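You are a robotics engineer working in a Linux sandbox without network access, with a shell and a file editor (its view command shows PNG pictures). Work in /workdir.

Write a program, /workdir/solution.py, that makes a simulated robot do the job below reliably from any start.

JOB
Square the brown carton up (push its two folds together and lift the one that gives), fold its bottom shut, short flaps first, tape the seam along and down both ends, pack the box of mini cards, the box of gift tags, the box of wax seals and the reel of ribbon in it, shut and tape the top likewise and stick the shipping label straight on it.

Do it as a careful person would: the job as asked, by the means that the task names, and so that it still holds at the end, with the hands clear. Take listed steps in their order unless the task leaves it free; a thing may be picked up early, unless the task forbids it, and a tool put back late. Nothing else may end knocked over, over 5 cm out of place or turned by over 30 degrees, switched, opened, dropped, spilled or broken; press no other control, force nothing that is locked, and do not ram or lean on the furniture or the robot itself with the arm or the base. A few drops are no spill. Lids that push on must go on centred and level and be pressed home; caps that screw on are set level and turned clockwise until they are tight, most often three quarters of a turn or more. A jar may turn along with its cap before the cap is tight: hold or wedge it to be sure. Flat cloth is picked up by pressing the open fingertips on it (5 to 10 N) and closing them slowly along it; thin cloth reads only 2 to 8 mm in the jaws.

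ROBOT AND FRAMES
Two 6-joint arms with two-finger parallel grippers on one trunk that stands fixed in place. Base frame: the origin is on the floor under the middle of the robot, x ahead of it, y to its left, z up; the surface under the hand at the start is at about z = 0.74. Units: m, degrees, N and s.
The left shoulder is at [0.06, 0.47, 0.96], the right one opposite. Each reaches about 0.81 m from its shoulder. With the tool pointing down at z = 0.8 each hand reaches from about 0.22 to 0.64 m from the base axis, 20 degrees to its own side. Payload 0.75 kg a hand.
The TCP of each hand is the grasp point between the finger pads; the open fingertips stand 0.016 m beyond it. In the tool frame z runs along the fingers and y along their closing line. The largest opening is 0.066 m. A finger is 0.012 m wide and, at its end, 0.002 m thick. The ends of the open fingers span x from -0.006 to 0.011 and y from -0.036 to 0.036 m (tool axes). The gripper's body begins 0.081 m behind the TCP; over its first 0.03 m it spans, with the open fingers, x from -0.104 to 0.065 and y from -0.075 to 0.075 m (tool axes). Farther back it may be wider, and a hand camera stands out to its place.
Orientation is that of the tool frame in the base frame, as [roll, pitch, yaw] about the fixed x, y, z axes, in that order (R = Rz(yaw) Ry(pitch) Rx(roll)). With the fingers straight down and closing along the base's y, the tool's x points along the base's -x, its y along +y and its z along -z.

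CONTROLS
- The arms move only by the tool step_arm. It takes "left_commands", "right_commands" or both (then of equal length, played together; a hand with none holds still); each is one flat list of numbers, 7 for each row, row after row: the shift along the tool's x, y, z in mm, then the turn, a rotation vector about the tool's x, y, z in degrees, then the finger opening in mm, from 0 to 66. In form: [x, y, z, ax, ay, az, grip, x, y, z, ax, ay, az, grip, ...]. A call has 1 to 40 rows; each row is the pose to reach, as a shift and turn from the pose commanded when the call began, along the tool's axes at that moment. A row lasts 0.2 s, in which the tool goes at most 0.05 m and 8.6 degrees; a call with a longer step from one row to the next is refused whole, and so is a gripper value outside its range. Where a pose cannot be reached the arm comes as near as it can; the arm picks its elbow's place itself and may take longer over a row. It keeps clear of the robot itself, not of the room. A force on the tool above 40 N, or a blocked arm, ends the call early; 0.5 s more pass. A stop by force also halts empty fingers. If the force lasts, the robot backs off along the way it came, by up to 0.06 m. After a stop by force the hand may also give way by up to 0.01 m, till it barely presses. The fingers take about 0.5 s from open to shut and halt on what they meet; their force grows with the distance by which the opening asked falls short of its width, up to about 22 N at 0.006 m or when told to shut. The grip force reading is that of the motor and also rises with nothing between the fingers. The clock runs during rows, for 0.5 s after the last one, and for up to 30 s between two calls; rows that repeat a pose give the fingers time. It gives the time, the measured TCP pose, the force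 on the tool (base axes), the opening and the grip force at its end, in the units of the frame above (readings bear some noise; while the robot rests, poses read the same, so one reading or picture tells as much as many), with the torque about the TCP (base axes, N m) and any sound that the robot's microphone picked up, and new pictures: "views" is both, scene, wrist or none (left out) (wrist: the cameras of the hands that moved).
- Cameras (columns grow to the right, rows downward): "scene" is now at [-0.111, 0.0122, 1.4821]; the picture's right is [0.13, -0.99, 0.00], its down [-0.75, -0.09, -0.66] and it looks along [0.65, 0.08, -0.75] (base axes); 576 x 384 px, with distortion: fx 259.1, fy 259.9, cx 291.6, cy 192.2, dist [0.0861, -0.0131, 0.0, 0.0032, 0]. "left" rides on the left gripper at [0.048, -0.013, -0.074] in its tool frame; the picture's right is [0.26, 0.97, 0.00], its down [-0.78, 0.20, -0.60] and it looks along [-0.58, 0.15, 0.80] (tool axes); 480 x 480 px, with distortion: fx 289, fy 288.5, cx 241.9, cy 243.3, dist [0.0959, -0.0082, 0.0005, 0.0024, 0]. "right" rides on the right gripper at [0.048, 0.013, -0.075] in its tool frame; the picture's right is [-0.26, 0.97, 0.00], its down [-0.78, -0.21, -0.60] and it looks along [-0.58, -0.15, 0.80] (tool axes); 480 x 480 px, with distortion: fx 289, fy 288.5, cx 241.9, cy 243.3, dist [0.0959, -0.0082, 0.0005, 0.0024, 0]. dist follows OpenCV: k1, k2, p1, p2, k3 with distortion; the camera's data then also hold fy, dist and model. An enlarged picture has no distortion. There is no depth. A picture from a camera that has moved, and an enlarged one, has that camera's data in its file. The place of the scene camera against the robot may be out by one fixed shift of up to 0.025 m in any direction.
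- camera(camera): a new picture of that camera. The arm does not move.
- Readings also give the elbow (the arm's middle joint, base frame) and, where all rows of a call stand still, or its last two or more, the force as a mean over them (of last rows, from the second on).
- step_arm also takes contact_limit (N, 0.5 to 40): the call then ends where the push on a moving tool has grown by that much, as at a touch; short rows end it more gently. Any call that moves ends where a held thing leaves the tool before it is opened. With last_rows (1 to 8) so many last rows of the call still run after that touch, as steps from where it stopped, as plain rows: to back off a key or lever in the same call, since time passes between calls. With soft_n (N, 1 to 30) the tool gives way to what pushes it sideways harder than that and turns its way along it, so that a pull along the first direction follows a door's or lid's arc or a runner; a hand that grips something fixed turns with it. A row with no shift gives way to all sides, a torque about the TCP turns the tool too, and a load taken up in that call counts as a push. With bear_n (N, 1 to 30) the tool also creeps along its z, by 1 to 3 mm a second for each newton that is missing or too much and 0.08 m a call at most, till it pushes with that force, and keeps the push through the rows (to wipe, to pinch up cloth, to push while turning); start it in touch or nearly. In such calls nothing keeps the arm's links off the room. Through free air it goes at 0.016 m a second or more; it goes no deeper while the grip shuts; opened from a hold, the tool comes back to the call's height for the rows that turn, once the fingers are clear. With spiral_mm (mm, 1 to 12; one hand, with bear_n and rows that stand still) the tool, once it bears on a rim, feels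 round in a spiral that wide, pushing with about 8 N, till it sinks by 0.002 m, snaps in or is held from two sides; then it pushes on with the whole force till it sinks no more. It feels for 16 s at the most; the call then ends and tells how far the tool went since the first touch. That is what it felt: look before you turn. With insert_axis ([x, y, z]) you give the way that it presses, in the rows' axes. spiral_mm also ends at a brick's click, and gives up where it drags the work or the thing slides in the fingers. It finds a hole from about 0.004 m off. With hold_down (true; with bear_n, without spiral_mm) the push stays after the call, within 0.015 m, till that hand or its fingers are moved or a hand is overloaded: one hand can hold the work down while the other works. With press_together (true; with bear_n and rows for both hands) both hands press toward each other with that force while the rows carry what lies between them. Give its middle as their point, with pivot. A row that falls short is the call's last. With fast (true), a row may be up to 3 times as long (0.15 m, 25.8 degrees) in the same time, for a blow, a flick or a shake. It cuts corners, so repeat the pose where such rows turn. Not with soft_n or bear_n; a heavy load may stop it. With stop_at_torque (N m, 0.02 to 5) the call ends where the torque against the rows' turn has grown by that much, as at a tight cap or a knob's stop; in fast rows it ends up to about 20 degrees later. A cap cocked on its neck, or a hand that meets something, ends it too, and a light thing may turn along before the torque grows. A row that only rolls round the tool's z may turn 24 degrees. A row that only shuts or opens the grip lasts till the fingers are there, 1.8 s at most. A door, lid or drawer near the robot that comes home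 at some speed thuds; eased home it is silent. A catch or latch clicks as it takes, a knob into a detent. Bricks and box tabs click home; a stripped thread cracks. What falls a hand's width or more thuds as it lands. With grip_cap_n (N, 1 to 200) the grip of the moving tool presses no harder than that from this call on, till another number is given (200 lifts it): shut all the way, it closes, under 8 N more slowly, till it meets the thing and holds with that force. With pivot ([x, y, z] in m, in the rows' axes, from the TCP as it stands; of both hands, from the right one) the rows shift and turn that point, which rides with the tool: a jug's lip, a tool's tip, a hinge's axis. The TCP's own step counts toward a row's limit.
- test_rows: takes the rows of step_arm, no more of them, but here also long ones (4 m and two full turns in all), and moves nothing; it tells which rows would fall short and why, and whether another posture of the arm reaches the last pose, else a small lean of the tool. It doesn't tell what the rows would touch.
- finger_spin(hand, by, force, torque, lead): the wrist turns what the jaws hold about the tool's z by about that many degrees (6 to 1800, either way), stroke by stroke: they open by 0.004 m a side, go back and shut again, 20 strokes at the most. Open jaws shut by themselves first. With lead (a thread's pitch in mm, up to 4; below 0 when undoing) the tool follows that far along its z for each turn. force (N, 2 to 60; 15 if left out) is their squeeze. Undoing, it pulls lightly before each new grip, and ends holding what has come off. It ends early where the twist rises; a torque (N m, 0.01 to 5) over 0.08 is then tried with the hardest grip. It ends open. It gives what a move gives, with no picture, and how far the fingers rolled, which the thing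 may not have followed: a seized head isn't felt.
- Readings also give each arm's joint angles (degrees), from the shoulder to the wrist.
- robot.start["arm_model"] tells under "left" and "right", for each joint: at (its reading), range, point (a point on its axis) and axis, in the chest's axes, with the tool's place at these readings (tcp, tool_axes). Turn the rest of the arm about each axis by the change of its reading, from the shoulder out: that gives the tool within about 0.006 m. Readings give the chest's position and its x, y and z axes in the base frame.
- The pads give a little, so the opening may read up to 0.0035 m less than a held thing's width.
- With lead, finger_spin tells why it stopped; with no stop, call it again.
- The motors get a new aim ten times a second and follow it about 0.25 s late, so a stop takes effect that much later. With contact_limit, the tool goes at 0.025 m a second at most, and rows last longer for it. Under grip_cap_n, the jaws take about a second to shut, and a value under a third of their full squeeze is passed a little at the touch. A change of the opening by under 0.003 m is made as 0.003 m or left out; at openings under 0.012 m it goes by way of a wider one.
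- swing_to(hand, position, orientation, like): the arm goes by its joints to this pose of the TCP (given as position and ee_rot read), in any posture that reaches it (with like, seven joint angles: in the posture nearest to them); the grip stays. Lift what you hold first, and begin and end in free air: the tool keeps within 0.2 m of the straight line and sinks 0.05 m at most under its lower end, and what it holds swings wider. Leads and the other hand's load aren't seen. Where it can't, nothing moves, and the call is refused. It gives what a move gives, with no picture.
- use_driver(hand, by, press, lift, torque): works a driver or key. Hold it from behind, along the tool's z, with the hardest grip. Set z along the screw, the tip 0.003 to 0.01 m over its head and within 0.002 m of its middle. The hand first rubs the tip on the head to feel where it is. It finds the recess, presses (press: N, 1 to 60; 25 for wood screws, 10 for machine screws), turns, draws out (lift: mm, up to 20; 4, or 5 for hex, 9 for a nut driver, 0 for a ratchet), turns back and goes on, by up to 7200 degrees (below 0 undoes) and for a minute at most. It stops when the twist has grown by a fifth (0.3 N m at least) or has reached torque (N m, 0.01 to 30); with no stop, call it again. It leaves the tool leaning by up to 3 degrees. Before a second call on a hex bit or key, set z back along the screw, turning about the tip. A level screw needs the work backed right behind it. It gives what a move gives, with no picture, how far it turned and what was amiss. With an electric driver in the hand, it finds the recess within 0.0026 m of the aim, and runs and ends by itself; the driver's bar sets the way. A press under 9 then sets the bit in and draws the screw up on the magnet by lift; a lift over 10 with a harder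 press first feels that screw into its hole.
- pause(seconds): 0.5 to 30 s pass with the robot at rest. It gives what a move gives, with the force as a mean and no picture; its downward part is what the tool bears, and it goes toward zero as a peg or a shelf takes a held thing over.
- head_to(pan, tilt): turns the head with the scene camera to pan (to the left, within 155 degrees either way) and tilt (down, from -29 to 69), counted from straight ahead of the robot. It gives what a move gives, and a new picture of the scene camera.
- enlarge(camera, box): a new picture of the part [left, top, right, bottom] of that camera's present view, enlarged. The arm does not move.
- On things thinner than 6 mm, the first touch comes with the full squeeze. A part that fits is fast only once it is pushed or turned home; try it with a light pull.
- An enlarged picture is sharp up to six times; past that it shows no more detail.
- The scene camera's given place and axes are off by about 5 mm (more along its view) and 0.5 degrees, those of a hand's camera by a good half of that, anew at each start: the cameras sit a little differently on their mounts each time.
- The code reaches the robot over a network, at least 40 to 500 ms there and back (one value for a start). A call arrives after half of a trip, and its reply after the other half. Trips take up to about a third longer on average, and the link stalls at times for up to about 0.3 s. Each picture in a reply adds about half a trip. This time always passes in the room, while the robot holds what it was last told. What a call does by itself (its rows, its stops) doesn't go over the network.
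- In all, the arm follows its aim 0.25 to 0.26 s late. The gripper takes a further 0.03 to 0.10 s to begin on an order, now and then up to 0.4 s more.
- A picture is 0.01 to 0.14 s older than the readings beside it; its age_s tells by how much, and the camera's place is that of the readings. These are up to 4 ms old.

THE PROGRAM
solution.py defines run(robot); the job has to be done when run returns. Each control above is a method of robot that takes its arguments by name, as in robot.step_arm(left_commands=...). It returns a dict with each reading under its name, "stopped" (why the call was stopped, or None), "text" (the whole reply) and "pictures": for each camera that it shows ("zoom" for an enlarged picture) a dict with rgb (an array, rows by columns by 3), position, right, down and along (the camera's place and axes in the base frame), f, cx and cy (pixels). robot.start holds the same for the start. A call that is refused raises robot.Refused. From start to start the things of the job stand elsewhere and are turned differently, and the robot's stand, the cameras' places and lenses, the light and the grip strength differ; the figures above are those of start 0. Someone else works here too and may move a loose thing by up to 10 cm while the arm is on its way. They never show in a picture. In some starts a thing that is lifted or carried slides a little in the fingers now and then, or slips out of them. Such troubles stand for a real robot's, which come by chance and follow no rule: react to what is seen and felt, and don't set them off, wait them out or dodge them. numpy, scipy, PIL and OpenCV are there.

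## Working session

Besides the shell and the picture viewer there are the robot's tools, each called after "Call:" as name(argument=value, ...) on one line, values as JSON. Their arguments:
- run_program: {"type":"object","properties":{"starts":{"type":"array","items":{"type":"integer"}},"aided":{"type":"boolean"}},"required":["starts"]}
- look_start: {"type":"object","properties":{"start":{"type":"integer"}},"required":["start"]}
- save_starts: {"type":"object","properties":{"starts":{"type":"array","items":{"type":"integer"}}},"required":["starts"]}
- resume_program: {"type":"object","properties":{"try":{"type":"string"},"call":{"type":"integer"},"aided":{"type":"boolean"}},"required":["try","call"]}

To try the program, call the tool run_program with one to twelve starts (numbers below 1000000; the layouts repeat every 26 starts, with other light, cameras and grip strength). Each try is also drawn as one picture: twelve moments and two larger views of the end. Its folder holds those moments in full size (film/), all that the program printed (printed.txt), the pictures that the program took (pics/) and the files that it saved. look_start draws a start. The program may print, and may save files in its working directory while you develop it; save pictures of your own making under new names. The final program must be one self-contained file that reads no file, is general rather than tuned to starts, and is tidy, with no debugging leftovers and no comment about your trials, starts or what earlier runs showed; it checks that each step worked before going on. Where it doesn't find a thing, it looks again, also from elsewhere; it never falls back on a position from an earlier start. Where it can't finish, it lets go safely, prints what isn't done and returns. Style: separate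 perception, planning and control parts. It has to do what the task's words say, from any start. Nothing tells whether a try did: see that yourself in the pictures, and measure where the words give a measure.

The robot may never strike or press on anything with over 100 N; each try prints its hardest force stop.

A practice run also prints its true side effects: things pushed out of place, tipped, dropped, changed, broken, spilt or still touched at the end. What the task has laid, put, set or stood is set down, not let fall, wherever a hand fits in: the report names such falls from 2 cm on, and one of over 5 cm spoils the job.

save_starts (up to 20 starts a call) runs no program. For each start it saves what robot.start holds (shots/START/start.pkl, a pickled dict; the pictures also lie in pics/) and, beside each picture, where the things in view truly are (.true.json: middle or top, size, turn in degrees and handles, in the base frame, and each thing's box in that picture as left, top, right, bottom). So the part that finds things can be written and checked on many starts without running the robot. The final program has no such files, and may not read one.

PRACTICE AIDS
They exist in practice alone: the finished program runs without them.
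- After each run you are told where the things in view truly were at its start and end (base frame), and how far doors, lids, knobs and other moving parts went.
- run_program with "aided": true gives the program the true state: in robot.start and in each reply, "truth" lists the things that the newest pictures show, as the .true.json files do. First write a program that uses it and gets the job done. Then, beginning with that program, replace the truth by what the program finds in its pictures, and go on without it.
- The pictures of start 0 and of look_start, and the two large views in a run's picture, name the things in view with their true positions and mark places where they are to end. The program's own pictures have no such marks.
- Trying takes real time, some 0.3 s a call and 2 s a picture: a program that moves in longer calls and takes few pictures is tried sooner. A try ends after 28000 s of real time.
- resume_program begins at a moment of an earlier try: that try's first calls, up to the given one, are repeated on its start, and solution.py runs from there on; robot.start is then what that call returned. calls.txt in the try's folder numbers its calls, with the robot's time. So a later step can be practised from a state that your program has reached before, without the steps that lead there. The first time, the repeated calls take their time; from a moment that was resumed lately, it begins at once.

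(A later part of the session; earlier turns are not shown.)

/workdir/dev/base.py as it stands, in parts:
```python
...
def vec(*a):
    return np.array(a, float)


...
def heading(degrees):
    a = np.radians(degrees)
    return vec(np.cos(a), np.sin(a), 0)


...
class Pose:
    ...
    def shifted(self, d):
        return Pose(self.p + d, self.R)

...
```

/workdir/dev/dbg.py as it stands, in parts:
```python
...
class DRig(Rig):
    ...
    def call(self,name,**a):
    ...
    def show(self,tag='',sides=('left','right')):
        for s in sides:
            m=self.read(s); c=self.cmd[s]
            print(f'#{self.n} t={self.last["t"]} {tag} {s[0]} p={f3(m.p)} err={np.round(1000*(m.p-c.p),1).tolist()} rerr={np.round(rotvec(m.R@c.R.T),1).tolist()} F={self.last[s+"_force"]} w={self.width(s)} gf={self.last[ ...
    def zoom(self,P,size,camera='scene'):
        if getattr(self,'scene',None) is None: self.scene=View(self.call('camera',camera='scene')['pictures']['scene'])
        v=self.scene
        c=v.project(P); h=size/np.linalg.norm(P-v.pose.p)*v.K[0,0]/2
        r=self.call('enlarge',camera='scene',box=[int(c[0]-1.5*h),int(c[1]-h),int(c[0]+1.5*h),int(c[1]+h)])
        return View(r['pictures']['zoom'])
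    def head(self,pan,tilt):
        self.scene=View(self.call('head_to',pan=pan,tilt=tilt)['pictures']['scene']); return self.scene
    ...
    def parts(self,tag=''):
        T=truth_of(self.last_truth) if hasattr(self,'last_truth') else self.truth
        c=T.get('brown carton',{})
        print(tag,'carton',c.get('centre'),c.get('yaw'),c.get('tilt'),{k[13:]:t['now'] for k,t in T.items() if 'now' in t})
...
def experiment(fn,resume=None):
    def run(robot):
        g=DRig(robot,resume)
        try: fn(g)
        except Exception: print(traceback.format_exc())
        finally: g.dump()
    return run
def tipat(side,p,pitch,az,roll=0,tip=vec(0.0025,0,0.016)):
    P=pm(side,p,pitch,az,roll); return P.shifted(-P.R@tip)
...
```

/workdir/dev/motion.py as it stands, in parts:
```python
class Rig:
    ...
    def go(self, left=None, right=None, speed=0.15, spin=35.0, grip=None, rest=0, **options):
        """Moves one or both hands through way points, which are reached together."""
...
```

```bash
cd /workdir && cat dev/base.py dev/motion.py dev/camera.py
```

```text
import numpy as np
import cv2
from scipy.spatial.transform import Rotation, Slerp

X, Y, Z = np.eye(3)


def vec(*a):
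    return np.array(a, float)


def unit(v):
    v = np.asarray(v, float)
    return v / np.linalg.norm(v)


def rot(axis, degrees):
    return Rotation.from_rotvec(unit(axis) * np.radians(degrees)).as_matrix()


def rotvec(R):
    return np.degrees(Rotation.from_matrix(R).as_rotvec())


def from_rotvec(v):
    return Rotation.from_rotvec(np.radians(v)).as_matrix()


def wrap(a, period=360.0):
    return (a + period / 2) % period - period / 2


def heading(degrees):
    a = np.radians(degrees)
    return vec(np.cos(a), np.sin(a), 0)


def bearing(v):
    return np.degrees(np.arctan2(v[1], v[0]))


def tool_axes(z, x=None, y=None):
    """Tool orientation with the fingers along z and x (or y) as near as can be to the given way."""
    z = unit(z)
    if x is not None:
        y = unit(np.cross(z, x))
    else:
        y = unit(y - z * (np.asarray(y) @ z))
    return np.column_stack([np.cross(y, z), y, z])


class Pose:
    def __init__(self, p, R=None):
        self.p = np.array(p, float)
        self.R = np.eye(3) if R is None else np.array(R, float)

    def __matmul__(self, other):
        if isinstance(other, Pose):
            return Pose(self.p + self.R @ other.p, self.R @ other.R)
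        return self.p + np.asarray(other, float) @ self.R.T

    def inv(self):
        return Pose(-self.R.T @ self.p, self.R.T)

    def shifted(self, d):
        return Pose(self.p + d, self.R)

    def turned(self, axis, degrees, about=None):
        R = rot(axis, degrees)
        about = self.p if about is None else about
        return Pose(about + R @ (self.p - about), R @ self.R)

    def toward(self, other, s):
        return Pose(self.p + s * (other.p - self.p), self.R @ from_rotvec(s * rotvec(self.R.T @ other.R)))

    def __repr__(self):
        return 'P(%s z%s x%s)' % (np.round(self.p, 4), np.round(self.R[:, 2], 3), np.round(self.R[:, 0], 3))


SHOULDER = {'left': vec(0.06, 0.47, 0.9601), 'right': vec(0.06, -0.47, 0.9601)}
SIGN = {'left': -1.0, 'right': 1.0}
UPPER, UPPER_BEND, FORE, HAND = 0.3059, 11.3, 0.30, 0.1997
LIMITS = np.array([[-175, 175], [-104, 70], [2, 178], [-175, 175], [-105, 126], [-175, 175]], float)


def chain(side, q):
    """Frames along the arm for joint angles q (the six that move): elbow, wrist and tool."""
    s = SIGN[side]
    R1 = rot(Z, s * q[0])
    elbow = SHOULDER[side] + R1 @ rot(Y, q[1] + UPPER_BEND) @ (UPPER * Z)
    R3 = R1 @ rot(Y, q[1] + q[2])
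    wrist = elbow + R3 @ (FORE * Z)
    R6 = R3 @ rot(Z, s * q[3]) @ rot(Y, q[4]) @ rot(Z, s * q[5])
    return elbow, wrist, Pose(wrist + HAND * R6[:, 2], R6)


def solve(side, pose, flip=False):
    """Joint angles for a tool pose, or None when the wrist is out of reach."""
    s = SIGN[side]
    w = pose.p - HAND * pose.R[:, 2] - SHOULDER[side]
    r, d = np.hypot(w[0], w[1]), np.linalg.norm(w)
    if not abs(UPPER - FORE) < d < UPPER + FORE:
        return None
    lean = np.degrees(np.arctan2(r, w[2]) - np.arccos((UPPER ** 2 + d * d - FORE ** 2) / (2 * UPPER * d)))
    bend = 180 - np.degrees(np.arccos((UPPER ** 2 + FORE ** 2 - d * d) / (2 * UPPER * FORE)))
    q0, q1, q2 = s * bearing(w), lean - UPPER_BEND, bend + UPPER_BEND
    M = (rot(Z, s * q0) @ rot(Y, q1 + q2)).T @ pose.R
    q4 = np.degrees(np.arccos(np.clip(M[2, 2], -1, 1)))
    q3, q5 = np.degrees(np.arctan2(M[1, 2], M[0, 2])), np.degrees(np.arctan2(M[2, 1], -M[2, 0]))
    if flip:
        q3, q4, q5 = wrap(q3 + 180), -q4, wrap(q5 + 180)
    return vec(q0, q1, q2, s * q3, q4, s * q5)
class Rig:
    """The robot, with the commanded pose of each hand kept in the base frame."""

    def __init__(self, robot):
        self.robot = robot
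        self.last = robot.start
        self.cmd = {s: self.read(s) for s in SHOULDER}
        self.grip = {s: 1000 * self.last[s + '_grip_width'] for s in SHOULDER}

    def read(self, side):
        R = Rotation.from_euler('xyz', self.last[side + '_ee_rot'], degrees=True).as_matrix()
        return Pose(self.last[side + '_position'], R)

    def joints(self, side):
        return np.delete(np.array(self.last[side + '_joint angles'], float), 2)

    def force(self, side):
        return np.array(self.last[side + '_force'], float)

    def width(self, side):
        return self.last[side + '_grip_width']

    def call(self, name, **args):
        reply = getattr(self.robot, name)(**args)
        if 'left_position' in reply:
            self.last = reply
        return reply

    def swing(self, side, pose, like=None):
        args = dict(hand=side, position=[float(v) for v in pose.p],
                    orientation=[float(v) for v in Rotation.from_matrix(pose.R).as_euler('xyz', degrees=True)])
        if like is not None:
            args['like'] = [float(v) for v in np.insert(like, 2, 0.0)]
        reply = self.call('swing_to', **args)
        self.cmd[side] = pose
        return reply

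    def play(self, tracks, **options):
        """Sends rows: tracks maps a side to a list of (pose, opening), one for each row."""
        n = len(next(iter(tracks.values())))
        reply = None
        for i in range(0, n, 40):
            args = {}
            for side, track in tracks.items():
                back, rows = self.cmd[side].inv(), []
                for pose, grip in track[i:i + 40]:
                    d = back @ pose
                    rows += [*(1000 * d.p), *rotvec(d.R), float(np.clip(grip, 0, 66))]
                args[side + '_commands'] = [round(float(v), 3) for v in rows]
            reply = self.call('step_arm', **args, **options)
            for side, track in tracks.items():
                self.cmd[side], self.grip[side] = track[i:i + 40][-1]
            if reply['stopped']:
                for side in tracks:
                    self.cmd[side] = self.read(side)
                break
        return reply

    def go(self, left=None, right=None, speed=0.15, spin=35.0, grip=None, rest=0, **options):
        """Moves one or both hands through way points, which are reached together."""
        ways = {s: (w if isinstance(w, list) else [w]) for s, w in (('left', left), ('right', right)) if w is not None}
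        grips = {s: (grip.get(s) if isinstance(grip, dict) else grip) for s in ways}
        grips = {s: self.grip[s] if g is None else g for s, g in grips.items()}
        legs = max(len(w) for w in ways.values())
        ways = {s: [self.cmd[s]] + w + [w[-1]] * (legs - len(w)) for s, w in ways.items()}
        cost = [max(max(np.linalg.norm(w[i + 1].p - w[i].p) / (0.2 * speed),
                        np.linalg.norm(rotvec(w[i].R.T @ w[i + 1].R)) / (0.2 * spin), 1e-3) for w in ways.values())
                for i in range(legs)]
        if min(cost) > 0.999 or legs == 1:
            stops = np.concatenate([i + np.arange(1, np.ceil(c) + 1) / np.ceil(c) for i, c in enumerate(cost)])
        else:
            total = np.concatenate([[0], np.cumsum(cost)])
            stops = np.interp(np.linspace(0, total[-1], int(np.ceil(total[-1])) + 1)[1:], total, np.arange(legs + 1))
        stops = list(stops) + [legs] * rest
        tracks = {}
        for s, w in ways.items():
            at = [min(int(t), legs - 1) for t in stops]
            tracks[s] = [(w[i].toward(w[i + 1], t - i), grips[s]) for i, t in zip(at, stops)]
        return self.play(tracks, **options)

    def jaws(self, side, opening, **options):
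        return self.play({side: [(self.cmd[side], opening)] * 2}, **options)
class View:
    """A picture with its camera."""

    def __init__(self, picture):
        self.rgb = np.asarray(picture['rgb'])
        axes = np.column_stack([picture['right'], picture['down'], picture['along']])
        self.pose = Pose(picture['position'], Rotation.from_matrix(axes).as_matrix())
        self.K = np.array([[picture['f'], 0, picture['cx']], [0, picture.get('fy', picture['f']), picture['cy']], [0, 0, 1]])
        self.dist = np.array(picture.get('dist', np.zeros(5)), float)

    def project(self, points):
        P = self.pose.inv() @ np.asarray(points, float)
        depth = np.maximum(P[..., 2], 1e-4)
        x, y = P[..., 0] / depth, P[..., 1] / depth
        k1, k2, p1, p2, k3 = self.dist
        r2 = np.minimum(x * x + y * y, 4.0)
        gain = 1 + r2 * (k1 + r2 * (k2 + r2 * k3))
        u = x * gain + 2 * p1 * x * y + p2 * (r2 + 2 * x * x)
        v = y * gain + p1 * (r2 + 2 * y * y) + 2 * p2 * x * y
        return np.stack([self.K[0, 0] * u + self.K[0, 2], self.K[1, 1] * v + self.K[1, 2]], -1)

    def rays(self, pixels):
        px = np.asarray(pixels, float)
        xy = cv2.undistortPoints(px.reshape(-1, 1, 2), self.K, self.dist).reshape(-1, 2)
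        d = np.column_stack([xy, np.ones(len(xy))]) @ self.pose.R.T
        return (d / np.linalg.norm(d, axis=1, keepdims=True)).reshape(px.shape[:-1] + (3,))

    def on_plane(self, pixels, point, normal=Z):
        d = self.rays(pixels)
        return self.pose.p + d * (((point - self.pose.p) @ normal) / (d @ normal))[..., None]

    def at_height(self, pixels, z):
        return self.on_plane(pixels, z * Z)
```

```bash
cd /workdir && cat dev/dbg.py dev/mk.sh dev/lg.sh dev/mm.py dev/tools.py; cat exp/e8.py; cat exp/e7.py
```

```text
import os, json, pickle, builtins, warnings, time, traceback
warnings.filterwarnings('ignore')
np.set_printoptions(precision=4,suppress=True,linewidth=200)
def print(*a,**k):
    with open('log.txt','a') as f: builtins.print(*a,file=f)
def truth_of(reply):
    return {t['name']: t for t in (reply.get('truth') or [])}
def f3(v): return np.round(np.asarray(v,float),4).tolist()
class DRig(Rig):
    """Rig with logging, and with its state saved at each call so that tries can be resumed."""
    def __init__(self, robot, resume=None):
        super().__init__(robot)
        os.makedirs('pic',exist_ok=True); self.trace=[]; self.n=0; self.truth=truth_of(robot.start); self.mem={}; self.verbose=True
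        if resume:
            run,call=resume
            st=pickle.load(open(f'/workdir/runs/{run}/state.pkl','rb'))[call]
            self.cmd={s:Pose(*st['cmd'][s]) for s in st['cmd']}; self.grip=st['grip']; self.n=call; self.mem=st['mem']
            self.truth={**st['truth'],**self.truth}
        self.states={}
        if resume: self.states={k:v for k,v in pickle.load(open(f'/workdir/runs/{run}/state.pkl','rb')).items() if k<=call}
    def snap(self):
        self.states[self.n]=pickle.loads(pickle.dumps(dict(cmd={s:(p.p,p.R) for s,p in self.cmd.items()},grip=dict(self.grip),truth=self.truth,mem=self.mem)))
    def dump(self):
        self.snap(); pickle.dump(self.states,open('state.pkl','wb')); pickle.dump(self.trace,open('trace.pkl','wb'))
        if self.trace: print('wall',round(self.trace[-1]['wall']-self.trace[0]['wall']),'s, sim',self.last['t'])
    def call(self,name,**a):
        self.snap()
        r=super().call(name,**a); self.n+=1
        self.truth.update(truth_of(r))
        extra=[l for l in r['text'].split('\n') if not l.startswith(('left_','right_','chest','head pan','t:'))]
        extra=[l for l in extra if l!='taken' and 'joints allow' not in l]
        self.trace.append(dict(n=self.n,name=name,args=a,reply={k:v for k,v in r.items() if k!='pictures'},wall=time.time()))
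        for c,p in (r.get('pictures') or {}).items():
            cv2.imwrite(f'pic/{self.n:03d}_{c}.png',p['rgb'][...,::-1]); self.trace[-1].setdefault('pics',{})[c]={k:v for k,v in p.items() if k!='rgb'}
        if r.get('truth'): self.last_truth=r
        if (extra and name!='enlarge') or r.get('stopped'): print(f'  #{self.n} {name} stopped={r.get("stopped")} {extra}')
        return r
    def show(self,tag='',sides=('left','right')):
        for s in sides:
            m=self.read(s); c=self.cmd[s]
            print(f'#{self.n} t={self.last["t"]} {tag} {s[0]} p={f3(m.p)} err={np.round(1000*(m.p-c.p),1).tolist()} rerr={np.round(rotvec(m.R@c.R.T),1).tolist()} F={self.last[s+"_force"]} w={self.width(s)} gf={self.last[s+"_gripper_force"]} q={self.joints(s).round().astype(int).tolist()}')
    def zoom(self,P,size,camera='scene'):
        if getattr(self,'scene',None) is None: self.scene=View(self.call('camera',camera='scene')['pictures']['scene'])
        v=self.scene
        c=v.project(P); h=size/np.linalg.norm(P-v.pose.p)*v.K[0,0]/2
        r=self.call('enlarge',camera='scene',box=[int(c[0]-1.5*h),int(c[1]-h),int(c[0]+1.5*h),int(c[1]+h)])
        return View(r['pictures']['zoom'])
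    def head(self,pan,tilt):
        self.scene=View(self.call('head_to',pan=pan,tilt=tilt)['pictures']['scene']); return self.scene
    def cam(self,c): return View(self.call('camera',camera=c)['pictures'][c])
    def parts(self,tag=''):
        T=truth_of(self.last_truth) if hasattr(self,'last_truth') else self.truth
        c=T.get('brown carton',{})
        print(tag,'carton',c.get('centre'),c.get('yaw'),c.get('tilt'),{k[13:]:t['now'] for k,t in T.items() if 'now' in t})
def pm(side,p,pitch=90,az=None,roll=0):
    """pose with the fingers pitched down by pitch toward azimuth az (default: away from the shoulder); roll 0 has the hand camera underneath"""
    p=np.array(p,float)
    if az is None: az=bearing(p-SHOULDER[side])
    return Pose(p,rot(Z,az)@rot(Y,90+pitch)@rot(Z,roll))

def experiment(fn,resume=None):
    def run(robot):
        g=DRig(robot,resume)
        try: fn(g)
        except Exception: print(traceback.format_exc())
        finally: g.dump()
    return run
def tipat(side,p,pitch,az,roll=0,tip=vec(0.0025,0,0.016)):
    P=pm(side,p,pitch,az,roll); return P.shifted(-P.R@tip)
def reach(g,side,P,n=2,**k):
    """go to P, then correct by the readings"""
    g.go(**{side:P},**k)
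    for i in range(n):
        m=g.read(side); c=g.cmd[side]
        g.go(**{side:Pose(c.p+(P.p-m.p),P.R@m.R.T@c.R)},rest=1)
def gun_log(g,tag):
    t=g.truth['blue tape gun']; print(tag,'gun',t['centre'],t['yaw'],t['tilt'],t.get('handles'),'in tool',f3(g.read('right').inv()@t['centre']),f3(g.read('right').inv()@t['handles'][0]))
def gun_in_tool(g):
    t=g.truth['blue tape gun']; Ti=g.read('right').inv()
    c=Ti@t['centre']; h=Ti@t['handles'][0]-c
    z=unit(np.cross(-h,Y)); R=rot(z,-np.degrees(np.arctan2(0.019,0.0937))); x=R@unit(-h)
    return Pose(c,np.column_stack([x,np.cross(z,x),z]))
ROLLER=vec(0.1415,-0.0505,0.0)
def gun_pose(roller,m_az,beta):
    """gun pose with its roller there, running toward m_az, handle leaning forward by beta"""
    m=heading(m_az); b=np.radians(beta); x=-(Z*np.cos(b)+m*np.sin(b)); z=np.cross(Z,m)
    R=np.column_stack([x,np.cross(z,x),z]); return Pose(roller-R@ROLLER,R)
def press_down(g,targets,over=0.014,keep=0.003):
    """targets: side->pose at the expected surface; returns side->pose (command) that rests lightly on it"""
    g.go(**{s:P.shifted(-over*Z) for s,P in targets.items()},speed=0.05,rest=1)
    dz={s:g.read(s).p[2]-P.p[2] for s,P in targets.items()}
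    g.show('press',list(targets))
    g.go(**{s:P.shifted((dz[s]-keep)*Z) for s,P in targets.items()},speed=0.05)
    return {s:dz[s]-keep for s in dz}
#!/bin/bash
# usage: mk.sh experiment.py
cd /workdir; cat dev/base.py dev/motion.py dev/camera.py dev/dbg.py "$@" > solution.py; python3 -m py_compile solution.py
#!/bin/bash
d=$(ls -d /workdir/runs/* | tail -1); [ -n "$1" ] && d=$(ls -d /workdir/runs/$(printf %03d $1)_*); echo $d; cat $d/log.txt
#!/usr/bin/env python3
"""mm.py cols scale run item... : montage of pictures of a run (items: call numbers or globs)"""
import sys,glob,os
sys.path.insert(0,'/workdir/dev')
from PIL import Image, ImageDraw
cols=int(sys.argv[1]); sc=float(sys.argv[2]); run=sys.argv[3]
d=sorted(glob.glob('/workdir/runs/*'))[-1] if run=='-' else glob.glob(f'/workdir/runs/{int(run):03d}_*')[0]
ps=[]
allp=sorted(glob.glob(d+'/pic/*.png'))
for it in sys.argv[4:]:
    if it.isdigit(): ps+=sorted(glob.glob(f'{d}/pic/{int(it):03d}_*.png'))
    elif it[0]=='L': ps+=allp[-int(it[1:]):]
    elif '-' in it and it.replace('-','').isdigit():
        a,b=map(int,it.split('-')); ps+=[p for p in allp if a<=int(os.path.basename(p).split('_')[0])<=b]
    else: ps+=sorted(glob.glob(f'{d}/{it}'))
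ims=[Image.open(p).convert('RGB') for p in ps]
h=int(384*sc); w=int(576*sc)
if all(i.width==i.height for i in ims): w=h=int(480*sc)
ims=[i.resize((min(w,int(i.width*h/i.height)),min(h,int(i.height*w/i.width))),Image.LANCZOS) for i in ims]
M=Image.new('RGB',(w*cols,h*((len(ims)+cols-1)//cols)))
for k,i in enumerate(ims):
    M.paste(i,((k%cols)*w,(k//cols)*h)); ImageDraw.Draw(M).text(((k%cols)*w+3,(k//cols)*h+3),os.path.basename(ps[k]),fill=(255,0,0))
M.save('/workdir/out/m.png'); print(d,len(ims),M.size)
import sys,json,pickle,glob
src=''.join(open('/workdir/dev/'+f).read() for f in ('base.py','motion.py','camera.py'))
exec(src)
np.set_printoptions(precision=4,suppress=True,linewidth=200)
def load_png(path):
    d=json.load(open(path[:-4]+'.json')); d['rgb']=cv2.imread(path)[...,::-1]; return View(d)
def rundir(n): return glob.glob(f'/workdir/runs/{n:03d}_*')[0]
def trace(n): return {t['n']:t for t in pickle.load(open(rundir(n)+'/trace.pkl','rb'))}
def load(n,call,cam='zoom'):
    d=dict(trace(n)[call]['pics'][cam]); d['rgb']=cv2.imread(f'{rundir(n)}/pic/{call:03d}_{cam}.png')[...,::-1]; return View(d)
def rectify(v,O,ex,ey,xr,yr,res=0.0004,grid=0.01):
    xs=np.arange(xr[0],xr[1],res); ys=np.arange(yr[1],yr[0],-res)
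    P=O+xs[None,:,None]*ex+ys[:,None,None]*ey
    uv=v.project(P).astype(np.float32)
    im=cv2.remap(np.ascontiguousarray(v.rgb),uv[...,0],uv[...,1],cv2.INTER_CUBIC)
    if grid:
        for gx in np.arange(np.ceil(xr[0]/grid),xr[1]/grid):
            for gy in np.arange(np.ceil(yr[0]/grid),yr[1]/grid):
                u,w=int(round((gx*grid-xr[0])/res)),int(round((yr[1]-gy*grid)/res))
                big=gx%5==0 and gy%5==0
                cv2.circle(im,(u,w),2 if big else 0,(255,0,0) if big else (0,255,0),-1)
                if big: cv2.putText(im,f'{int(gx)},{int(gy)}',(u+2,w-2),0,0.35,(255,0,0))
    return im
def out(im,name='m'): cv2.imwrite(f'/workdir/out/{name}.png',np.ascontiguousarray(im[...,::-1]))
def main(g):
    c=g.truth['brown carton']; yaw=c['yaw']; ex=heading(yaw); C=vec(*c['centre'][:2],0.74); ez=heading(yaw+90)
    Lf=C-0.1*ex; H=C+0.1*ex; Rf=C+0.24*ex
    g.head(0,48)
    lp=lambda d,z: tipat('left',Lf-d*ex+z*Z,50,yaw)
    rp=lambda p,pitch=65: tipat('right',p,pitch,yaw+180)
    def look(tag): g.zoom(C+0.05*Z,0.33); g.parts(tag)
    g.go(left=[lp(0.03,0.12),lp(0.03,0.03)],right=[rp(Rf+0.03*ex+z*Z) for z in (0.12,0.03)],grip=50)
    dz=press_down(g,dict(left=lp(0.03,0),right=rp(Rf+0.03*ex))); print(dz)
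    g.go(left=lp(-0.008,dz['left']),right=rp(Rf-0.012*ex+dz['right']*Z),speed=0.04); g.show('push'); look('push')
    arc=lambda a,r=0.128,pitch=65: rp(H+r*(np.cos(np.radians(a))*ex+np.sin(np.radians(a))*Z)+(dz['right']+0.002)*Z,pitch)
    g.go(right=[arc(a) for a in (10,20,30,40,50)]+[arc(60,0.124),arc(70,0.12)],speed=0.08); look('70')
    if g.truth['brown carton left wall']['now']<30: return
    c=g.truth['brown carton']; yaw=c['yaw']; ex=heading(yaw); C=vec(*c['centre'][:2],0.74); H=C+0.1*ex; Lf=C-0.1*ex
    g.go(left=tipat('left',Lf-0.002*ex+dz['left']*Z,30,yaw),speed=0.05)
    g.go(right=[arc(a,0.118) for a in (80,90,100,110,120)],speed=0.08); look('120'); g.show('120')
    g.go(right=[arc(a,0.118) for a in (110,100,90,80,70,60)],speed=0.08); look('rel')
    g.go(right=[arc(a,0.118) for a in (70,80,90,100,110,120)]+[arc(130,0.122),arc(140,0.125)],speed=0.08); look('140'); g.show('140')
    g.go(right=[arc(130,0.122)]+[arc(a,0.118) for a in (120,110,100,90,80,70,60)],speed=0.08); look('rel')
    g.call('pause',seconds=5); look('5s')
run=experiment(main)
def main(g):
    g.head(-12,45)
    GT=gun_in_tool(g); print(GT)
    c=g.truth['brown carton']; yaw=c['yaw']; ex=heading(yaw); C=vec(*c['centre'][:2],0.74)
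    lp=lambda z: tipat('left',C-0.07*ex+z*Z,50,yaw+20)
    g.go(left=[lp(0.15),lp(0.005)],grip=40); g.show('hold',['left'])
    def T(s,z,beta): return gun_pose(C+s*ex+(0.011+0.012+z)*Z,yaw,beta)@GT.inv()
    def look(tag,size=0.22):
        r=g.read('right')@GT@ROLLER
        g.zoom(r+0.0*Z,size); G=g.read('right')@gun_in_tool(g); g.show(tag,['right']); print('   roller',f3(G@ROLLER-C),'xg',f3(G.R[:,0]),'zg',f3(G.R[:,2]),'carton',g.truth['brown carton']['centre'],[k for k in g.truth if 'tape' in k])
    g.go(right=[T(0.2,0.08,10),T(0.03,0.04,45)],speed=0.1); look('above',0.1); g.cam('left')
    GT=gun_in_tool(g); print(GT)
    for z in (0.0,-0.01,-0.015): g.go(right=T(0.03,z,45),speed=0.03); look(f'z{z}')
    for s in (0.05,0.09,0.13): g.go(right=T(s,-0.015,45),speed=0.03); look(f's{s}')
    g.cam('left')
    g.go(right=T(0.15,0.03,45),speed=0.03); look('lift')
    g.go(right=T(0.15,0.05,10),speed=0.03); look('lift')
    g.go(right=T(0.10,0.08,10),speed=0.03); look('back')
run=experiment(main,('008_start5',26))
```

View /workdir/start0/pics/000_scene.png

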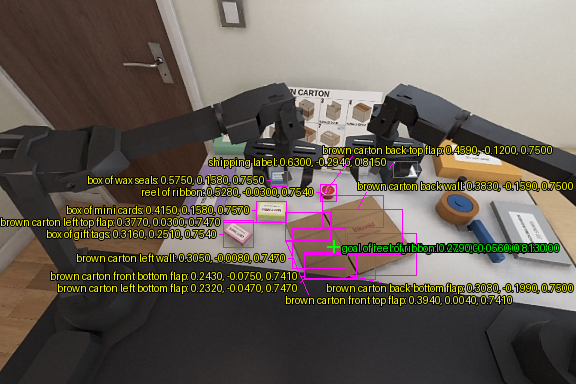

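```bash
cd /workdir && ls out pics runs/012_start16 runs/012_start16/pic runs/003_start0/pic runs/004_start0/pic; cat shots/16/pics/*scene*.true.json | head -150; cat runs/012_start16/printed.txt | tail -30
```

```text
out:
m.png
m1.png

pics:

runs/012_start16:
calls.txt
film
film.png
log.txt
pic
pics
printed.txt
solution.py
state.pkl
trace.pkl

runs/012_start16/pic:
001_scene.png
006_zoom.png
008_zoom.png
011_zoom.png
013_zoom.png
015_zoom.png
017_zoom.png
019_zoom.png
{"time_s": 0.0, "things": [{"name": "brown carton", "centre": [0.44, 0.0, 0.741], "size": [0.2, 0.1, 0.003], "yaw": -90.0, "tilt": 0, "foot_top_z": [0.74, 0.743]}, {"name": "box of mini cards", "centre": [0.299, 0.243, 0.757], "size": [0.095, 0.056, 0.034], "yaw": -88.0, "tilt": 0, "foot_top_z": [0.74, 0.774], "box": [214, 180, 251, 203]}, {"name": "brown carton inside", "top": [0.395, 0.0, 0.813], "size": [0.188, 0.128], "yaw": -90.0}, {"name": "box of gift tags", "centre": [0.345, 0.384, 0.754], "size": [0.085, 0.046, 0.028], "yaw": -103.0, "tilt": 0, "foot_top_z": [0.74, 0.768], "box": [176, 163, 210, 187]}, {"name": "box of wax seals", "centre": [0.606, 0.231, 0.755], "size": [0.06, 0.05, 0.03], "yaw": -131.0, "tilt": 0, "foot_top_z": [0.74, 0.77], "box": [246, 111, 268, 132]}, {"name": "reel of ribbon", "centre": [0.492, 0.278, 0.754], "size": [0.054, 0.054, 0.028], "yaw": -41.0, "tilt": 0, "foot_top_z": [0.74, 0.768], "box": [228, 135, 245, 153]}, {"name": "shipping label", "centre": [0.648, -0.27, 0.815], "size": [0.06, 0.1, 0.0], "yaw": -90.0, "tilt": 0, "foot_top_z": [0.814, 0.816], "box": [393, 101, 414, 125]}, {"name": "brown carton back bottom flap", "centre": [0.355, -0.14, 0.75], "handles": [[0.327, -0.172, 0.75]], "moves": "turns", "axis": [0.0, -1.0, 0.0], "pivot": [0.39, -0.14, 0.75], "now":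 0.0, "shut_open": [90.0, 0.0], "box": [326, 179, 392, 206]}, {"name": "brown carton front bottom flap", "centre": [0.355, 0.0, 0.741], "handles": [[0.327, 0.032, 0.741]], "moves": "turns", "axis": [0.0, 1.0, 0.0], "pivot": [0.39, 0.0, 0.741], "now": 0.0, "shut_open": [90.0, 0.0], "box": [282, 180, 344, 202]}, {"name": "brown carton back wall", "centre": [0.44, -0.14, 0.75], "moves": "turns", "axis": [-1.0, 0.0, 0.0], "pivot": [0.44, -0.24, 0.748], "now": 178.0, "shut_open": [90.0, 0.0], "box": [326, 154, 393, 187]}, {"name": "brown carton left bottom flap", "centre": [0.358, 0.03, 0.747], "handles": [[0.331, 0.008, 0.748]], "moves": "turns", "axis": [0.0, -1.0, 0.03], "pivot": [0.393, 0.03, 0.747], "now": 0.0, "shut_open": [90.0, 0.0], "box": [282, 174, 326, 197]}, {"name": "brown carton left wall", "centre": [0.44, 0.03, 0.747], "moves": "turns", "axis": [-1.0, 0.0, 0.0], "pivot": [0.44, -0.04, 0.748], "now": 2.0, "shut_open": [90.0, 0.0], "box": [284, 152, 329, 178]}, {"name": "brown carton back top flap", "centre": [0.525, -0.14, 0.75], "handles": [[0.553, -0.14, 0.75]], "moves": "turns", "axis": [0.0, 1.0, 0.0], "pivot": [0.49, -0.14, 0.75], "now": 0.0, "shut_open": [90.0, 0.0], "box": [329, 139, 390, 161]}, {"name": "brown carton front top flap", "centre": [0.525, 0.0, 0.741], "handles": [[0.553, 0.0, 0.741]], "moves": "turns", "axis": [0.0, -1.0, 0.0], "pivot": [0.49, 0.0, 0.741], "now": 0.0, "shut_open": [90.0, 0.0], "box": [328, 141, 331, 155]}, {"name": "brown carton left top flap", "centre": [0.522, 0.03, 0.747], "handles": [[0.549, 0.03, 0.747]], "moves": "turns", "axis": [0.0, 1.0, -0.03], "pivot": [0.486, 0.03, 0.747], "now": 0.0, "shut_open": [90.0, 0.0], "box": [289, 137, 330, 155]}, {"name": "blue tape gun", "centre": [0.474, -0.416, 0.769], "size": [0.307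, 0.125, 0.058], "yaw": 10.0, "tilt": 0, "foot_top_z": [0.74, 0.798], "handles": [[0.385, -0.449, 0.769]], "box": [423, 124, 484, 212]}]}ls: cannot access 'runs/003_start0/pic': No such file or directory
ls: cannot access 'runs/004_start0/pic': No such file or directory
```

```bash
cd /workdir && ls runs/003_start0/pics runs/004_start0/pics | head -60; cat runs/003_start0/calls.txt | head -30; dev/mm.py 3 0.7 12 6-19; dev/lg.sh 12
```

```text
runs/003_start0/pics:
000_left.json
000_left.png
000_right.json
000_right.png
000_scene.json
000_scene.png
003_scene.json
003_scene.png
004_zoom.json
004_zoom.png
005_zoom.json
005_zoom.png
006_zoom.json
006_zoom.png
007_zoom.json
007_zoom.png
008_right.json
008_right.png
009_left.json
009_left.png

runs/004_start0/pics:
000_left.json
000_left.png
000_right.json
000_right.png
000_scene.json
000_scene.png
003_right.json
003_right.png
006_right.json
006_right.png
008_right.json
008_right.png
011_right.json
011_right.png
013_scene.json
013_scene.png
014_zoom.json
014_zoom.png
015_zoom.json
015_zoom.png
016_scene.json
016_scene.png
018_zoom.json
018_zoom.png
021_zoom.json
021_zoom.png
023_zoom.json
023_zoom.png
026_zoom.json
026_zoom.png
027_right.json
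027_right.png
1 1.9 s swing_to
2 3.6 s swing_to
3 5.0 s head_to
4 5.4 s enlarge
5 5.9 s enlarge
6 6.3 s enlarge
7 6.8 s enlarge
8 7.3 s camera
9 7.7 s camera
/workdir/runs/012_start16 7 (1209, 804)
/workdir/runs/012_start16
  #3 step_arm stopped=stopped in row 6 (left hand): the force on the tool passed its limit at 40 N (the readings are from after the stop); the commanded pose is now the measured one ['stops so far: 1, the hardest at 40 N', 'stopped in row 6 (left hand): the force on the tool passed its limit at 40 N (the readings are from after the stop); the commanded pose is now the measured one']
#3 t=7.4 press l p=[0.4413, 0.1366, 0.7592] err=[0.0, 0.0, 0.0] rerr=[0.0, 0.0, 0.0] F=[-2.3, 1.7, 0.6] w=0.05 gf=0.1 q=[28, 42, 99, 68, 39, -118]
#3 t=7.4 press r p=[0.4408, -0.2714, 0.7571] err=[0.0, 0.0, 0.0] rerr=[0.0, 0.0, 0.0] F=[-3.5, -2.7, 4.4] w=0.0505 gf=1.4 q=[16, 34, 110, 44, 37, -110]
  #4 step_arm stopped=None ['stops so far: 1, the hardest at 40 N']
{'left': np.float64(0.002336319885880014), 'right': np.float64(-0.0014574702469380947)}
  #5 step_arm stopped=None ['stops so far: 1, the hardest at 40 N']
#5 t=10.2 push l p=[0.4459, 0.1093, 0.7623] err=[5.9, 8.9, 6.1] rerr=[-0.1, -0.7, 0.4] F=[-13.6, 18.9, 12.0] w=0.0505 gf=1.4 q=[31, 43, 95, 65, 37, -111]
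#5 t=10.2 push r p=[0.445, -0.2467, 0.7564] err=[5.0, -14.2, 2.3] rerr=[-0.7, -0.8, 0.1] F=[-11.5, -15.5, 6.0] w=0.0499 gf=0.1 q=[20, 35, 106, 40, 36, -102]
push carton [0.444, 0.0, 0.741] -90.0 0 {'left wall': 2.0, 'back wall': 178.0, 'left bottom flap': 0.0, 'left top flap': 0.0, 'right bottom flap': -0.0, 'back top flap': 0.0, 'front bottom flap': 0.1, 'front top flap': 0.0, 'back bottom flap': 0.0}
  #7 step_arm stopped=None ['stops so far: 1, the hardest at 40 N']
70 carton [0.449, -0.002, 0.741] -90.0 0 {'left wall': 75.6, 'right wall': 75.6, 'left bottom flap': 0.0, 'left top flap': 0.0, 'back wall': 104.4, 'right top flap': -0.0, 'right bottom flap': -0.0, 'back top flap': 0.0, 'back bottom flap': 0.0}
  #9 step_arm stopped=None ['stops so far: 1, the hardest at 40 N']
  #10 step_arm stopped=None ['stops so far: 1, the hardest at 40 N']
120 carton [0.45, -0.014, 0.741] -91.0 0 {'left wall': 125.3, 'right wall': 125.3, 'left bottom flap': 0.0, 'left top flap': 0.0, 'right top flap': -0.0, 'back wall': 54.7, 'right bottom flap': -0.0, 'back bottom flap': 0.0, 'back top flap': 0.0}
#11 t=18.1 120 l p=[0.4529, 0.1138, 0.7571] err=[3.9, 1.2, 4.6] rerr=[0.1, -0.7, 0.1] F=[-1.9, 2.0, 4.9] w=0.05 gf=0.0 q=[25, 50, 97, 93, 51, -142]
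#11 t=18.1 120 r p=[0.451, -0.0505, 0.8611] err=[2.0, -3.0, 2.8] rerr=[-0.3, -0.8, -0.3] F=[-14.3, -12.6, 2.0] w=0.05 gf=0.0 q=[41, 39, 73, 23, 53, -60]
  #12 step_arm stopped=None ['stops so far: 1, the hardest at 40 N']
rel carton [0.45, -0.01, 0.741] -91.0 0 {'right wall': 69.8, 'left wall': 69.8, 'right top flap': -0.0, 'right bottom flap': -0.0, 'left bottom flap': -0.0, 'left top flap': -0.0, 'back wall': 110.2, 'back top flap': 0.0, 'back bottom flap': 0.0}
  #14 step_arm stopped=stopped in row 14 (right hand): the force on the tool passed its limit at 40 N (the readings are from after the stop); the commanded pose is now the measured one ['stops so far: 2, the hardest at 40 N', 'stopped in row 14 (right hand): the force on the tool passed its limit at 40 N (the readings are from after the stop); the commanded pose is now the measured one']
140 carton [0.467, 0.007, 0.786] -90.0 24 {'right wall': 103.2, 'left wall': 103.2, 'left bottom flap': 0.7, 'right top flap': -0.0, 'right bottom flap': -0.0, 'left top flap': -0.0, 'front bottom flap': 0.2, 'front top flap': 0.1, 'back wall': 76.8}
#15 t=24.9 140 l p=[0.4626, 0.125, 0.7568] err=[13.6, 12.4, 4.3] rerr=[-0.1, -0.0, 2.1] F=[-0.3, 3.6, 0.8] w=0.05 gf=0.1 q=[24, 50, 97, 93, 52, -141]
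#15 t=24.9 140 r p=[0.4694, -0.0789, 0.8617] err=[0.0, 0.0, 0.0] rerr=[0.0, 0.0, 0.0] F=[14.0, 9.0, -2.0] w=0.05 gf=0.1 q=[38, 38, 74, 21, 54, -63]
  #16 step_arm stopped=stopped in row 5 (right hand): the force on the tool passed its limit at 40 N (the readings are from after the stop); the commanded pose is now the measured one ['stops so far: 3, the hardest at 40 N', 'stopped in row 5 (right hand): the force on the tool passed its limit at 40 N (the readings are from after the stop); the commanded pose is now the measured one']
rel carton [0.473, 0.019, 0.796] -89.0 29 {'right wall': 101.8, 'left wall': 101.8, 'right top flap': -0.0, 'left bottom flap': 1.4, 'right bottom flap': -0.0, 'left top flap': -0.0, 'front bottom flap': 0.2, 'front top flap': 0.7, 'back wall': 78.2}
  #18 pause stopped=None ['stops so far: 3, the hardest at 40 N']
5s carton [0.474, 0.018, 0.795] -90.0 29 {'right wall': 101.4, 'left wall': 101.4, 'left bottom flap': 1.4, 'right top flap': -0.0, 'right bottom flap': -0.0, 'left top flap': -0.0, 'front bottom flap': 0.2, 'front top flap': 0.7, 'back wall': 78.6}
wall 67 s, sim 32.7
```

View /workdir/out/m.png

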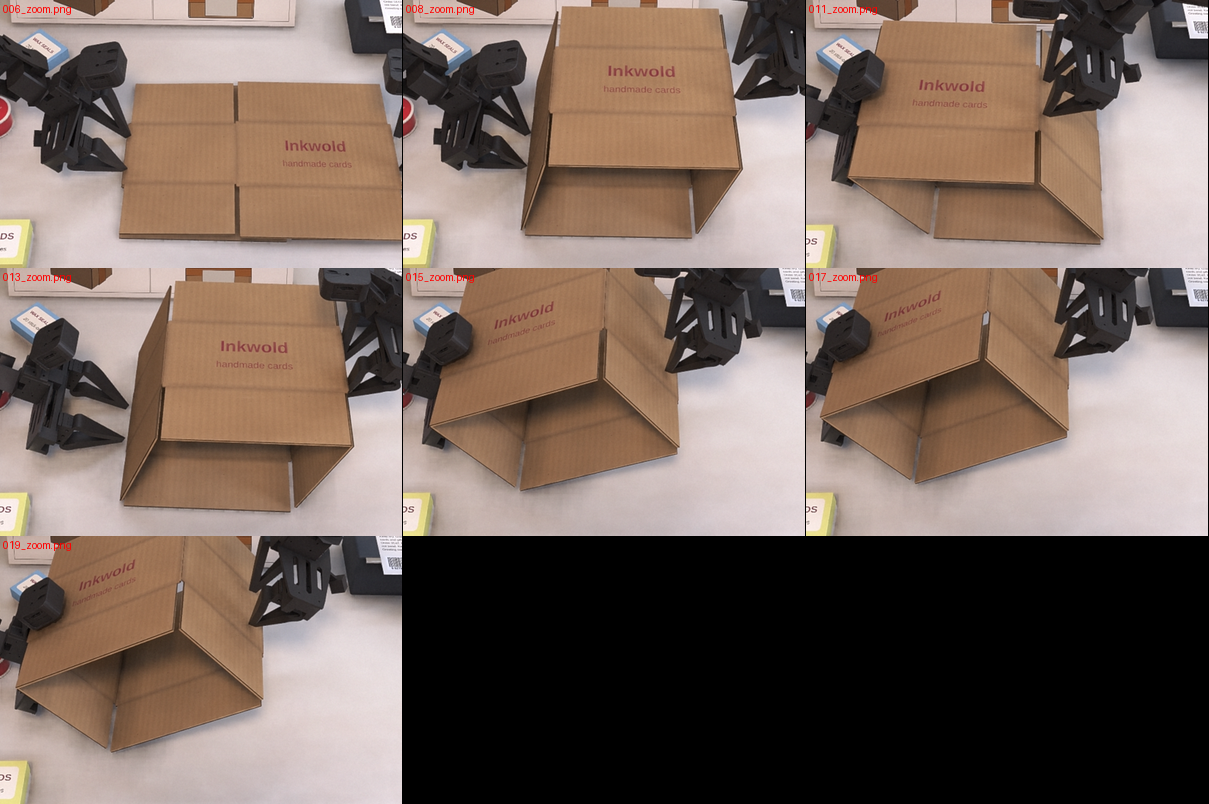

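```bash
cd /workdir && dev/mm.py 2 1.2 3 'pics/00[4-7]_zoom.png'
```

```text
/workdir/runs/003_start0 4 (1382, 920)
```

View /workdir/out/m.png

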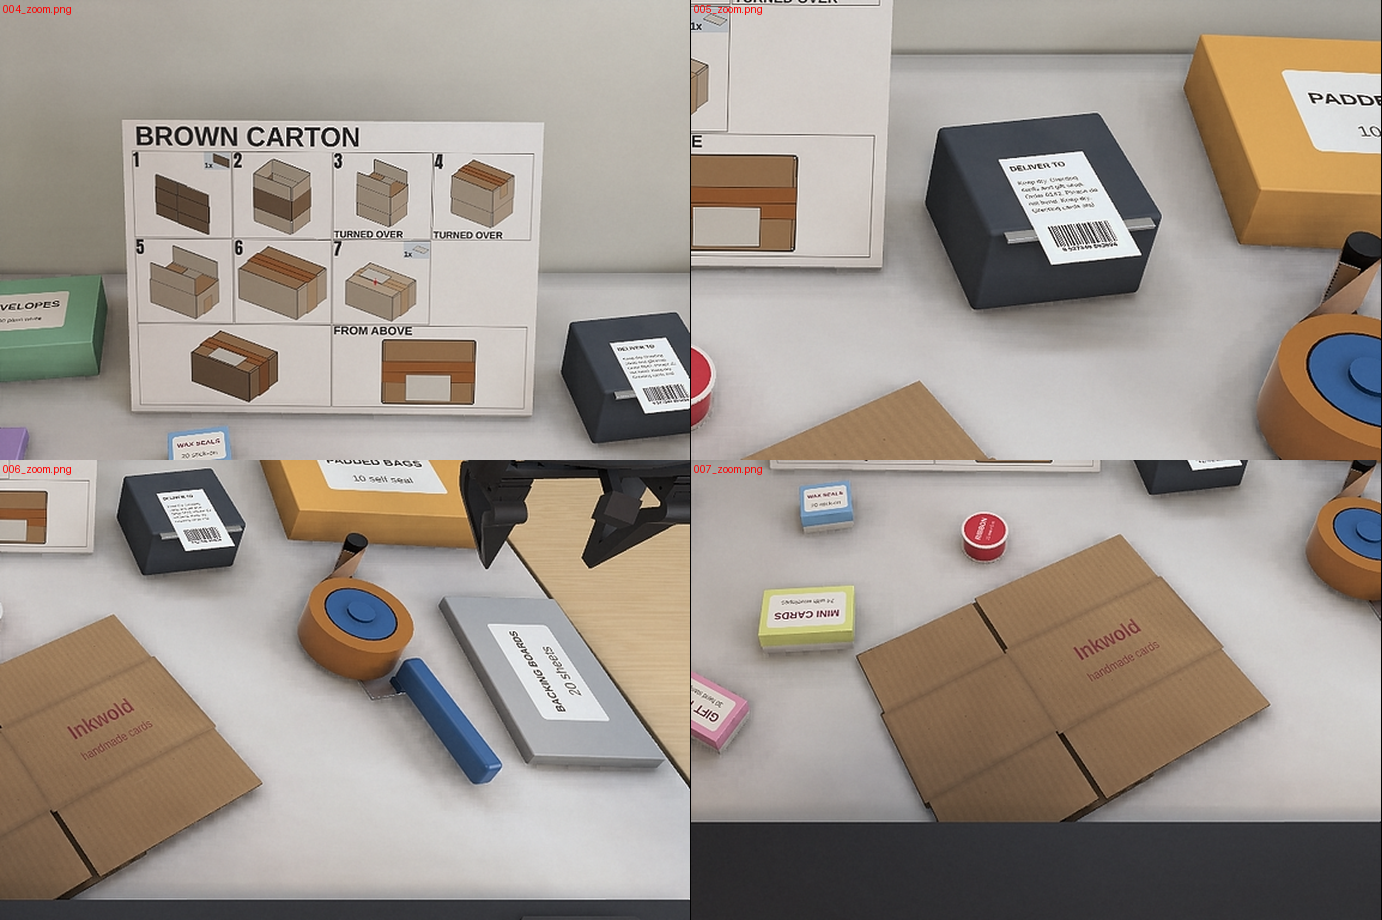

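```bash
cd /workdir && sed -i "s/extra=\[l for l in extra if l!='taken' and 'joints allow' not in l\]/extra=[l[:110] for l in extra if l!='taken' and 'joints allow' not in l and not l.startswith(('stops so far','stopped in'))]/; s/stopped={r.get(\"stopped\")}/stopped={str(r.get(\"stopped\"))[:90]}/" dev/dbg.py && cat > exp/e9.py <<'E'
def main(g):
    c=g.truth['brown carton']; yaw=c['yaw']; ex=heading(yaw); C=vec(*c['centre'][:2],0.74); H=C+0.1*ex
    g.head(0,48)
    c=g.truth['brown carton']; C=vec(*c['centre'][:2],0.74); H=C+0.1*ex
    def look(tag): g.zoom(C+0.05*Z,0.36); g.parts(tag)
    rp=lambda p,pitch=65: tipat('right',p,pitch,yaw+180)
    arc=lambda a,r=0.118,pitch=65: rp(H+r*(np.cos(np.radians(a))*ex+np.sin(np.radians(a))*Z),pitch)
    L=g.cmd['left']
    g.go(left=[L.shifted(-0.1*ex+0.02*Z),L.shifted(-0.2*ex+0.15*Z)],speed=0.1); look('left off')
    g.go(right=[arc(a,0.122) for a in (125,135,145)],speed=0.05); look('145'); g.show('145',['right'])
    R=g.cmd['right']
    g.go(right=[R.shifted(0.02*ex+0.04*Z),R.shifted(0.12*ex+0.1*Z),R.shifted(0.25*ex+0.12*Z)],speed=0.1); look('rel')
    g.call('pause',seconds=10); look('10s')
run=experiment(main,('012_start16',10))
E
dev/mk.sh exp/e9.py
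```

```text
(no output)
```

Call:
resume_program(try="012_start16", call=10, aided=true)

```text
start 16: the program ran to its end; ended at 40 s after 9 calls; force stops 1, the hardest at 40 N; side effects: none; picture: runs/013_start16/film.png
truly, at the start (base frame, m): brown carton middle [0.44, 0.0, 0.741], turned -90.0 degrees; box of mini cards middle [0.299, 0.243, 0.757], turned -88.0 degrees; brown carton inside top [0.395, 0.0, 0.813], turned -90.0 degrees; box of gift tags middle [0.345, 0.384, 0.754], turned -103.0 degrees; box of wax seals middle [0.606, 0.231, 0.755], turned -131.0 degrees; reel of ribbon middle [0.492, 0.278, 0.754], turned -41.0 degrees; shipping label middle [0.648, -0.27, 0.815], turned -90.0 degrees; brown carton back bottom flap middle [0.355, -0.14, 0.75], turned to 0.0 degrees (shut 90.0, open 0.0); brown carton front bottom flap middle [0.355, 0.0, 0.741], turned to 0.0 degrees (shut 90.0, open 0.0); brown carton back wall middle [0.44, -0.14, 0.75], turned to 178.0 degrees (shut 90.0, open 0.0); brown carton left bottom flap middle [0.358, 0.03, 0.747], turned to 0.0 degrees (shut 90.0, open 0.0); brown carton left wall middle [0.44, 0.03, 0.747], turned to 2.0 degrees (shut 90.0, open 0.0); brown carton back top flap middle [0.525, -0.14, 0.75], turned to 0.0 degrees (shut 90.0, open 0.0); brown carton front top flap middle [0.525, 0.0, 0.741], turned to 0.0 degrees (shut 90.0, open 0.0); brown carton left top flap middle [0.522, 0.03, 0.747], turned to 0.0 degrees (shut 90.0, open 0.0); blue tape gun middle [0.474, -0.416, 0.769], turned 10.0 degrees
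truly, at the end (base frame, m): brown carton middle [0.455, 0.01, 0.741], turned -92.0 degrees; box of mini cards middle [0.299, 0.243, 0.757], turned -88.0 degrees; brown carton inside top [0.41, 0.011, 0.813], turned -92.0 degrees; box of gift tags middle [0.345, 0.384, 0.754], turned -103.0 degrees; box of wax seals middle [0.606, 0.231, 0.755], turned -131.0 degrees; reel of ribbon middle [0.493, 0.297, 0.754], turned -41.0 degrees; shipping label middle [0.648, -0.27, 0.815], turned -90.0 degrees; brown carton right wall middle [0.451, -0.098, 0.813], turned to 85.1 degrees (shut 90.0, open 0.0); pack of tissue paper middle [0.535, 0.45, 0.748], turned 2.0 degrees; brown carton left wall middle [0.459, 0.105, 0.813], turned to 85.1 degrees (shut 90.0, open 0.0); brown carton right top flap middle [0.533, -0.101, 0.813], turned to -0.0 degrees (shut 90.0, open 0.0); brown carton left bottom flap middle [0.377, 0.108, 0.813], turned to -0.0 degrees (shut 90.0, open 0.0); blue tape gun middle [0.474, -0.416, 0.769], turned 10.0 degrees; brown carton right bottom flap middle [0.369, -0.095, 0.813], turned to -0.0 degrees (shut 90.0, open 0.0); brown carton left top flap middle [0.541, 0.102, 0.813], turned to -0.0 degrees (shut 90.0, open 0.0); brown carton back wall middle [0.454, -0.002, 0.884], turned to 94.9 degrees (shut 90.0, open 0.0)
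truly, parts that move: brown carton back bottom flap turns from 90 (shut) to 0 (open) degrees: 0 at the start, 0 to 0 on the way, 0 at the end; brown carton front bottom flap turns from 90 (shut) to 0 (open) degrees: 0 at the start, 0 to 0.2 on the way, 0.2 at the end; brown carton back wall turns from 90 (shut) to 0 (open) degrees: 178 at the start, 45 to 178 on the way, 94.9 at the end; brown carton left bottom flap turns from 90 (shut) to 0 (open) degrees: 0 at the start, 0 to 0 on the way, -0 at the end; brown carton left wall turns from 90 (shut) to 0 (open) degrees: 2 at the start, 2 to 135 on the way, 85.1 at the end; brown carton back top flap turns from 90 (shut) to 0 (open) degrees: 0 at the start, 0 to 0 on the way, 0 at the end; brown carton front top flap turns from 90 (shut) to 0 (open) degrees: 0 at the start, 0 to 0.1 on the way, 0.1 at the end; brown carton left top flap turns from 90 (shut) to 0 (open) degrees: 0 at the start, 0 to 0 on the way, -0 at the end
```

```bash
cd /workdir && dev/lg.sh; dev/mm.py 4 0.55 - L4
```

```text
/workdir/runs/013_start16
left off carton [0.45, -0.014, 0.741] -91.0 0 {'right wall': 125.4, 'right top flap': -0.0, 'right bottom flap': -0.0, 'back wall': 54.6, 'back top flap': 0.0, 'back bottom flap': 0.0, 'front top flap': 0.1, 'front bottom flap': 0.2, 'left wall': 125.4}
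145 carton [0.455, 0.001, 0.741] -92.0 0 {'right wall': 135.0, 'right top flap': -0.0, 'right bottom flap': -0.0, 'back wall': 45.0, 'front top flap': 0.1, 'front bottom flap': 0.2, 'back top flap': 0.0, 'back bottom flap': 0.0, 'left wall': 135.0}
#15 t=24.9 145 r p=[0.4563, -0.021, 0.8416] err=[6.4, -2.4, 16.1] rerr=[0.6, -1.4, -0.5] F=[-12.0, -14.7, 13.3] w=0.0502 gf=0.7 q=[43, 45, 67, 22, 51, -57]
rel carton [0.455, 0.01, 0.741] -92.0 0 {'right wall': 85.1, 'left wall': 85.1, 'right top flap': -0.0, 'left bottom flap': -0.0, 'right bottom flap': -0.0, 'left top flap': -0.0, 'back wall': 94.9}
10s carton [0.455, 0.01, 0.741] -92.0 0 {'right wall': 85.1, 'left wall': 85.1, 'right top flap': -0.0, 'left bottom flap': -0.0, 'right bottom flap': -0.0, 'left top flap': -0.0, 'back wall': 94.9}
wall 27 s, sim 40.0
/workdir/runs/013_start16 4 (1264, 211)
```

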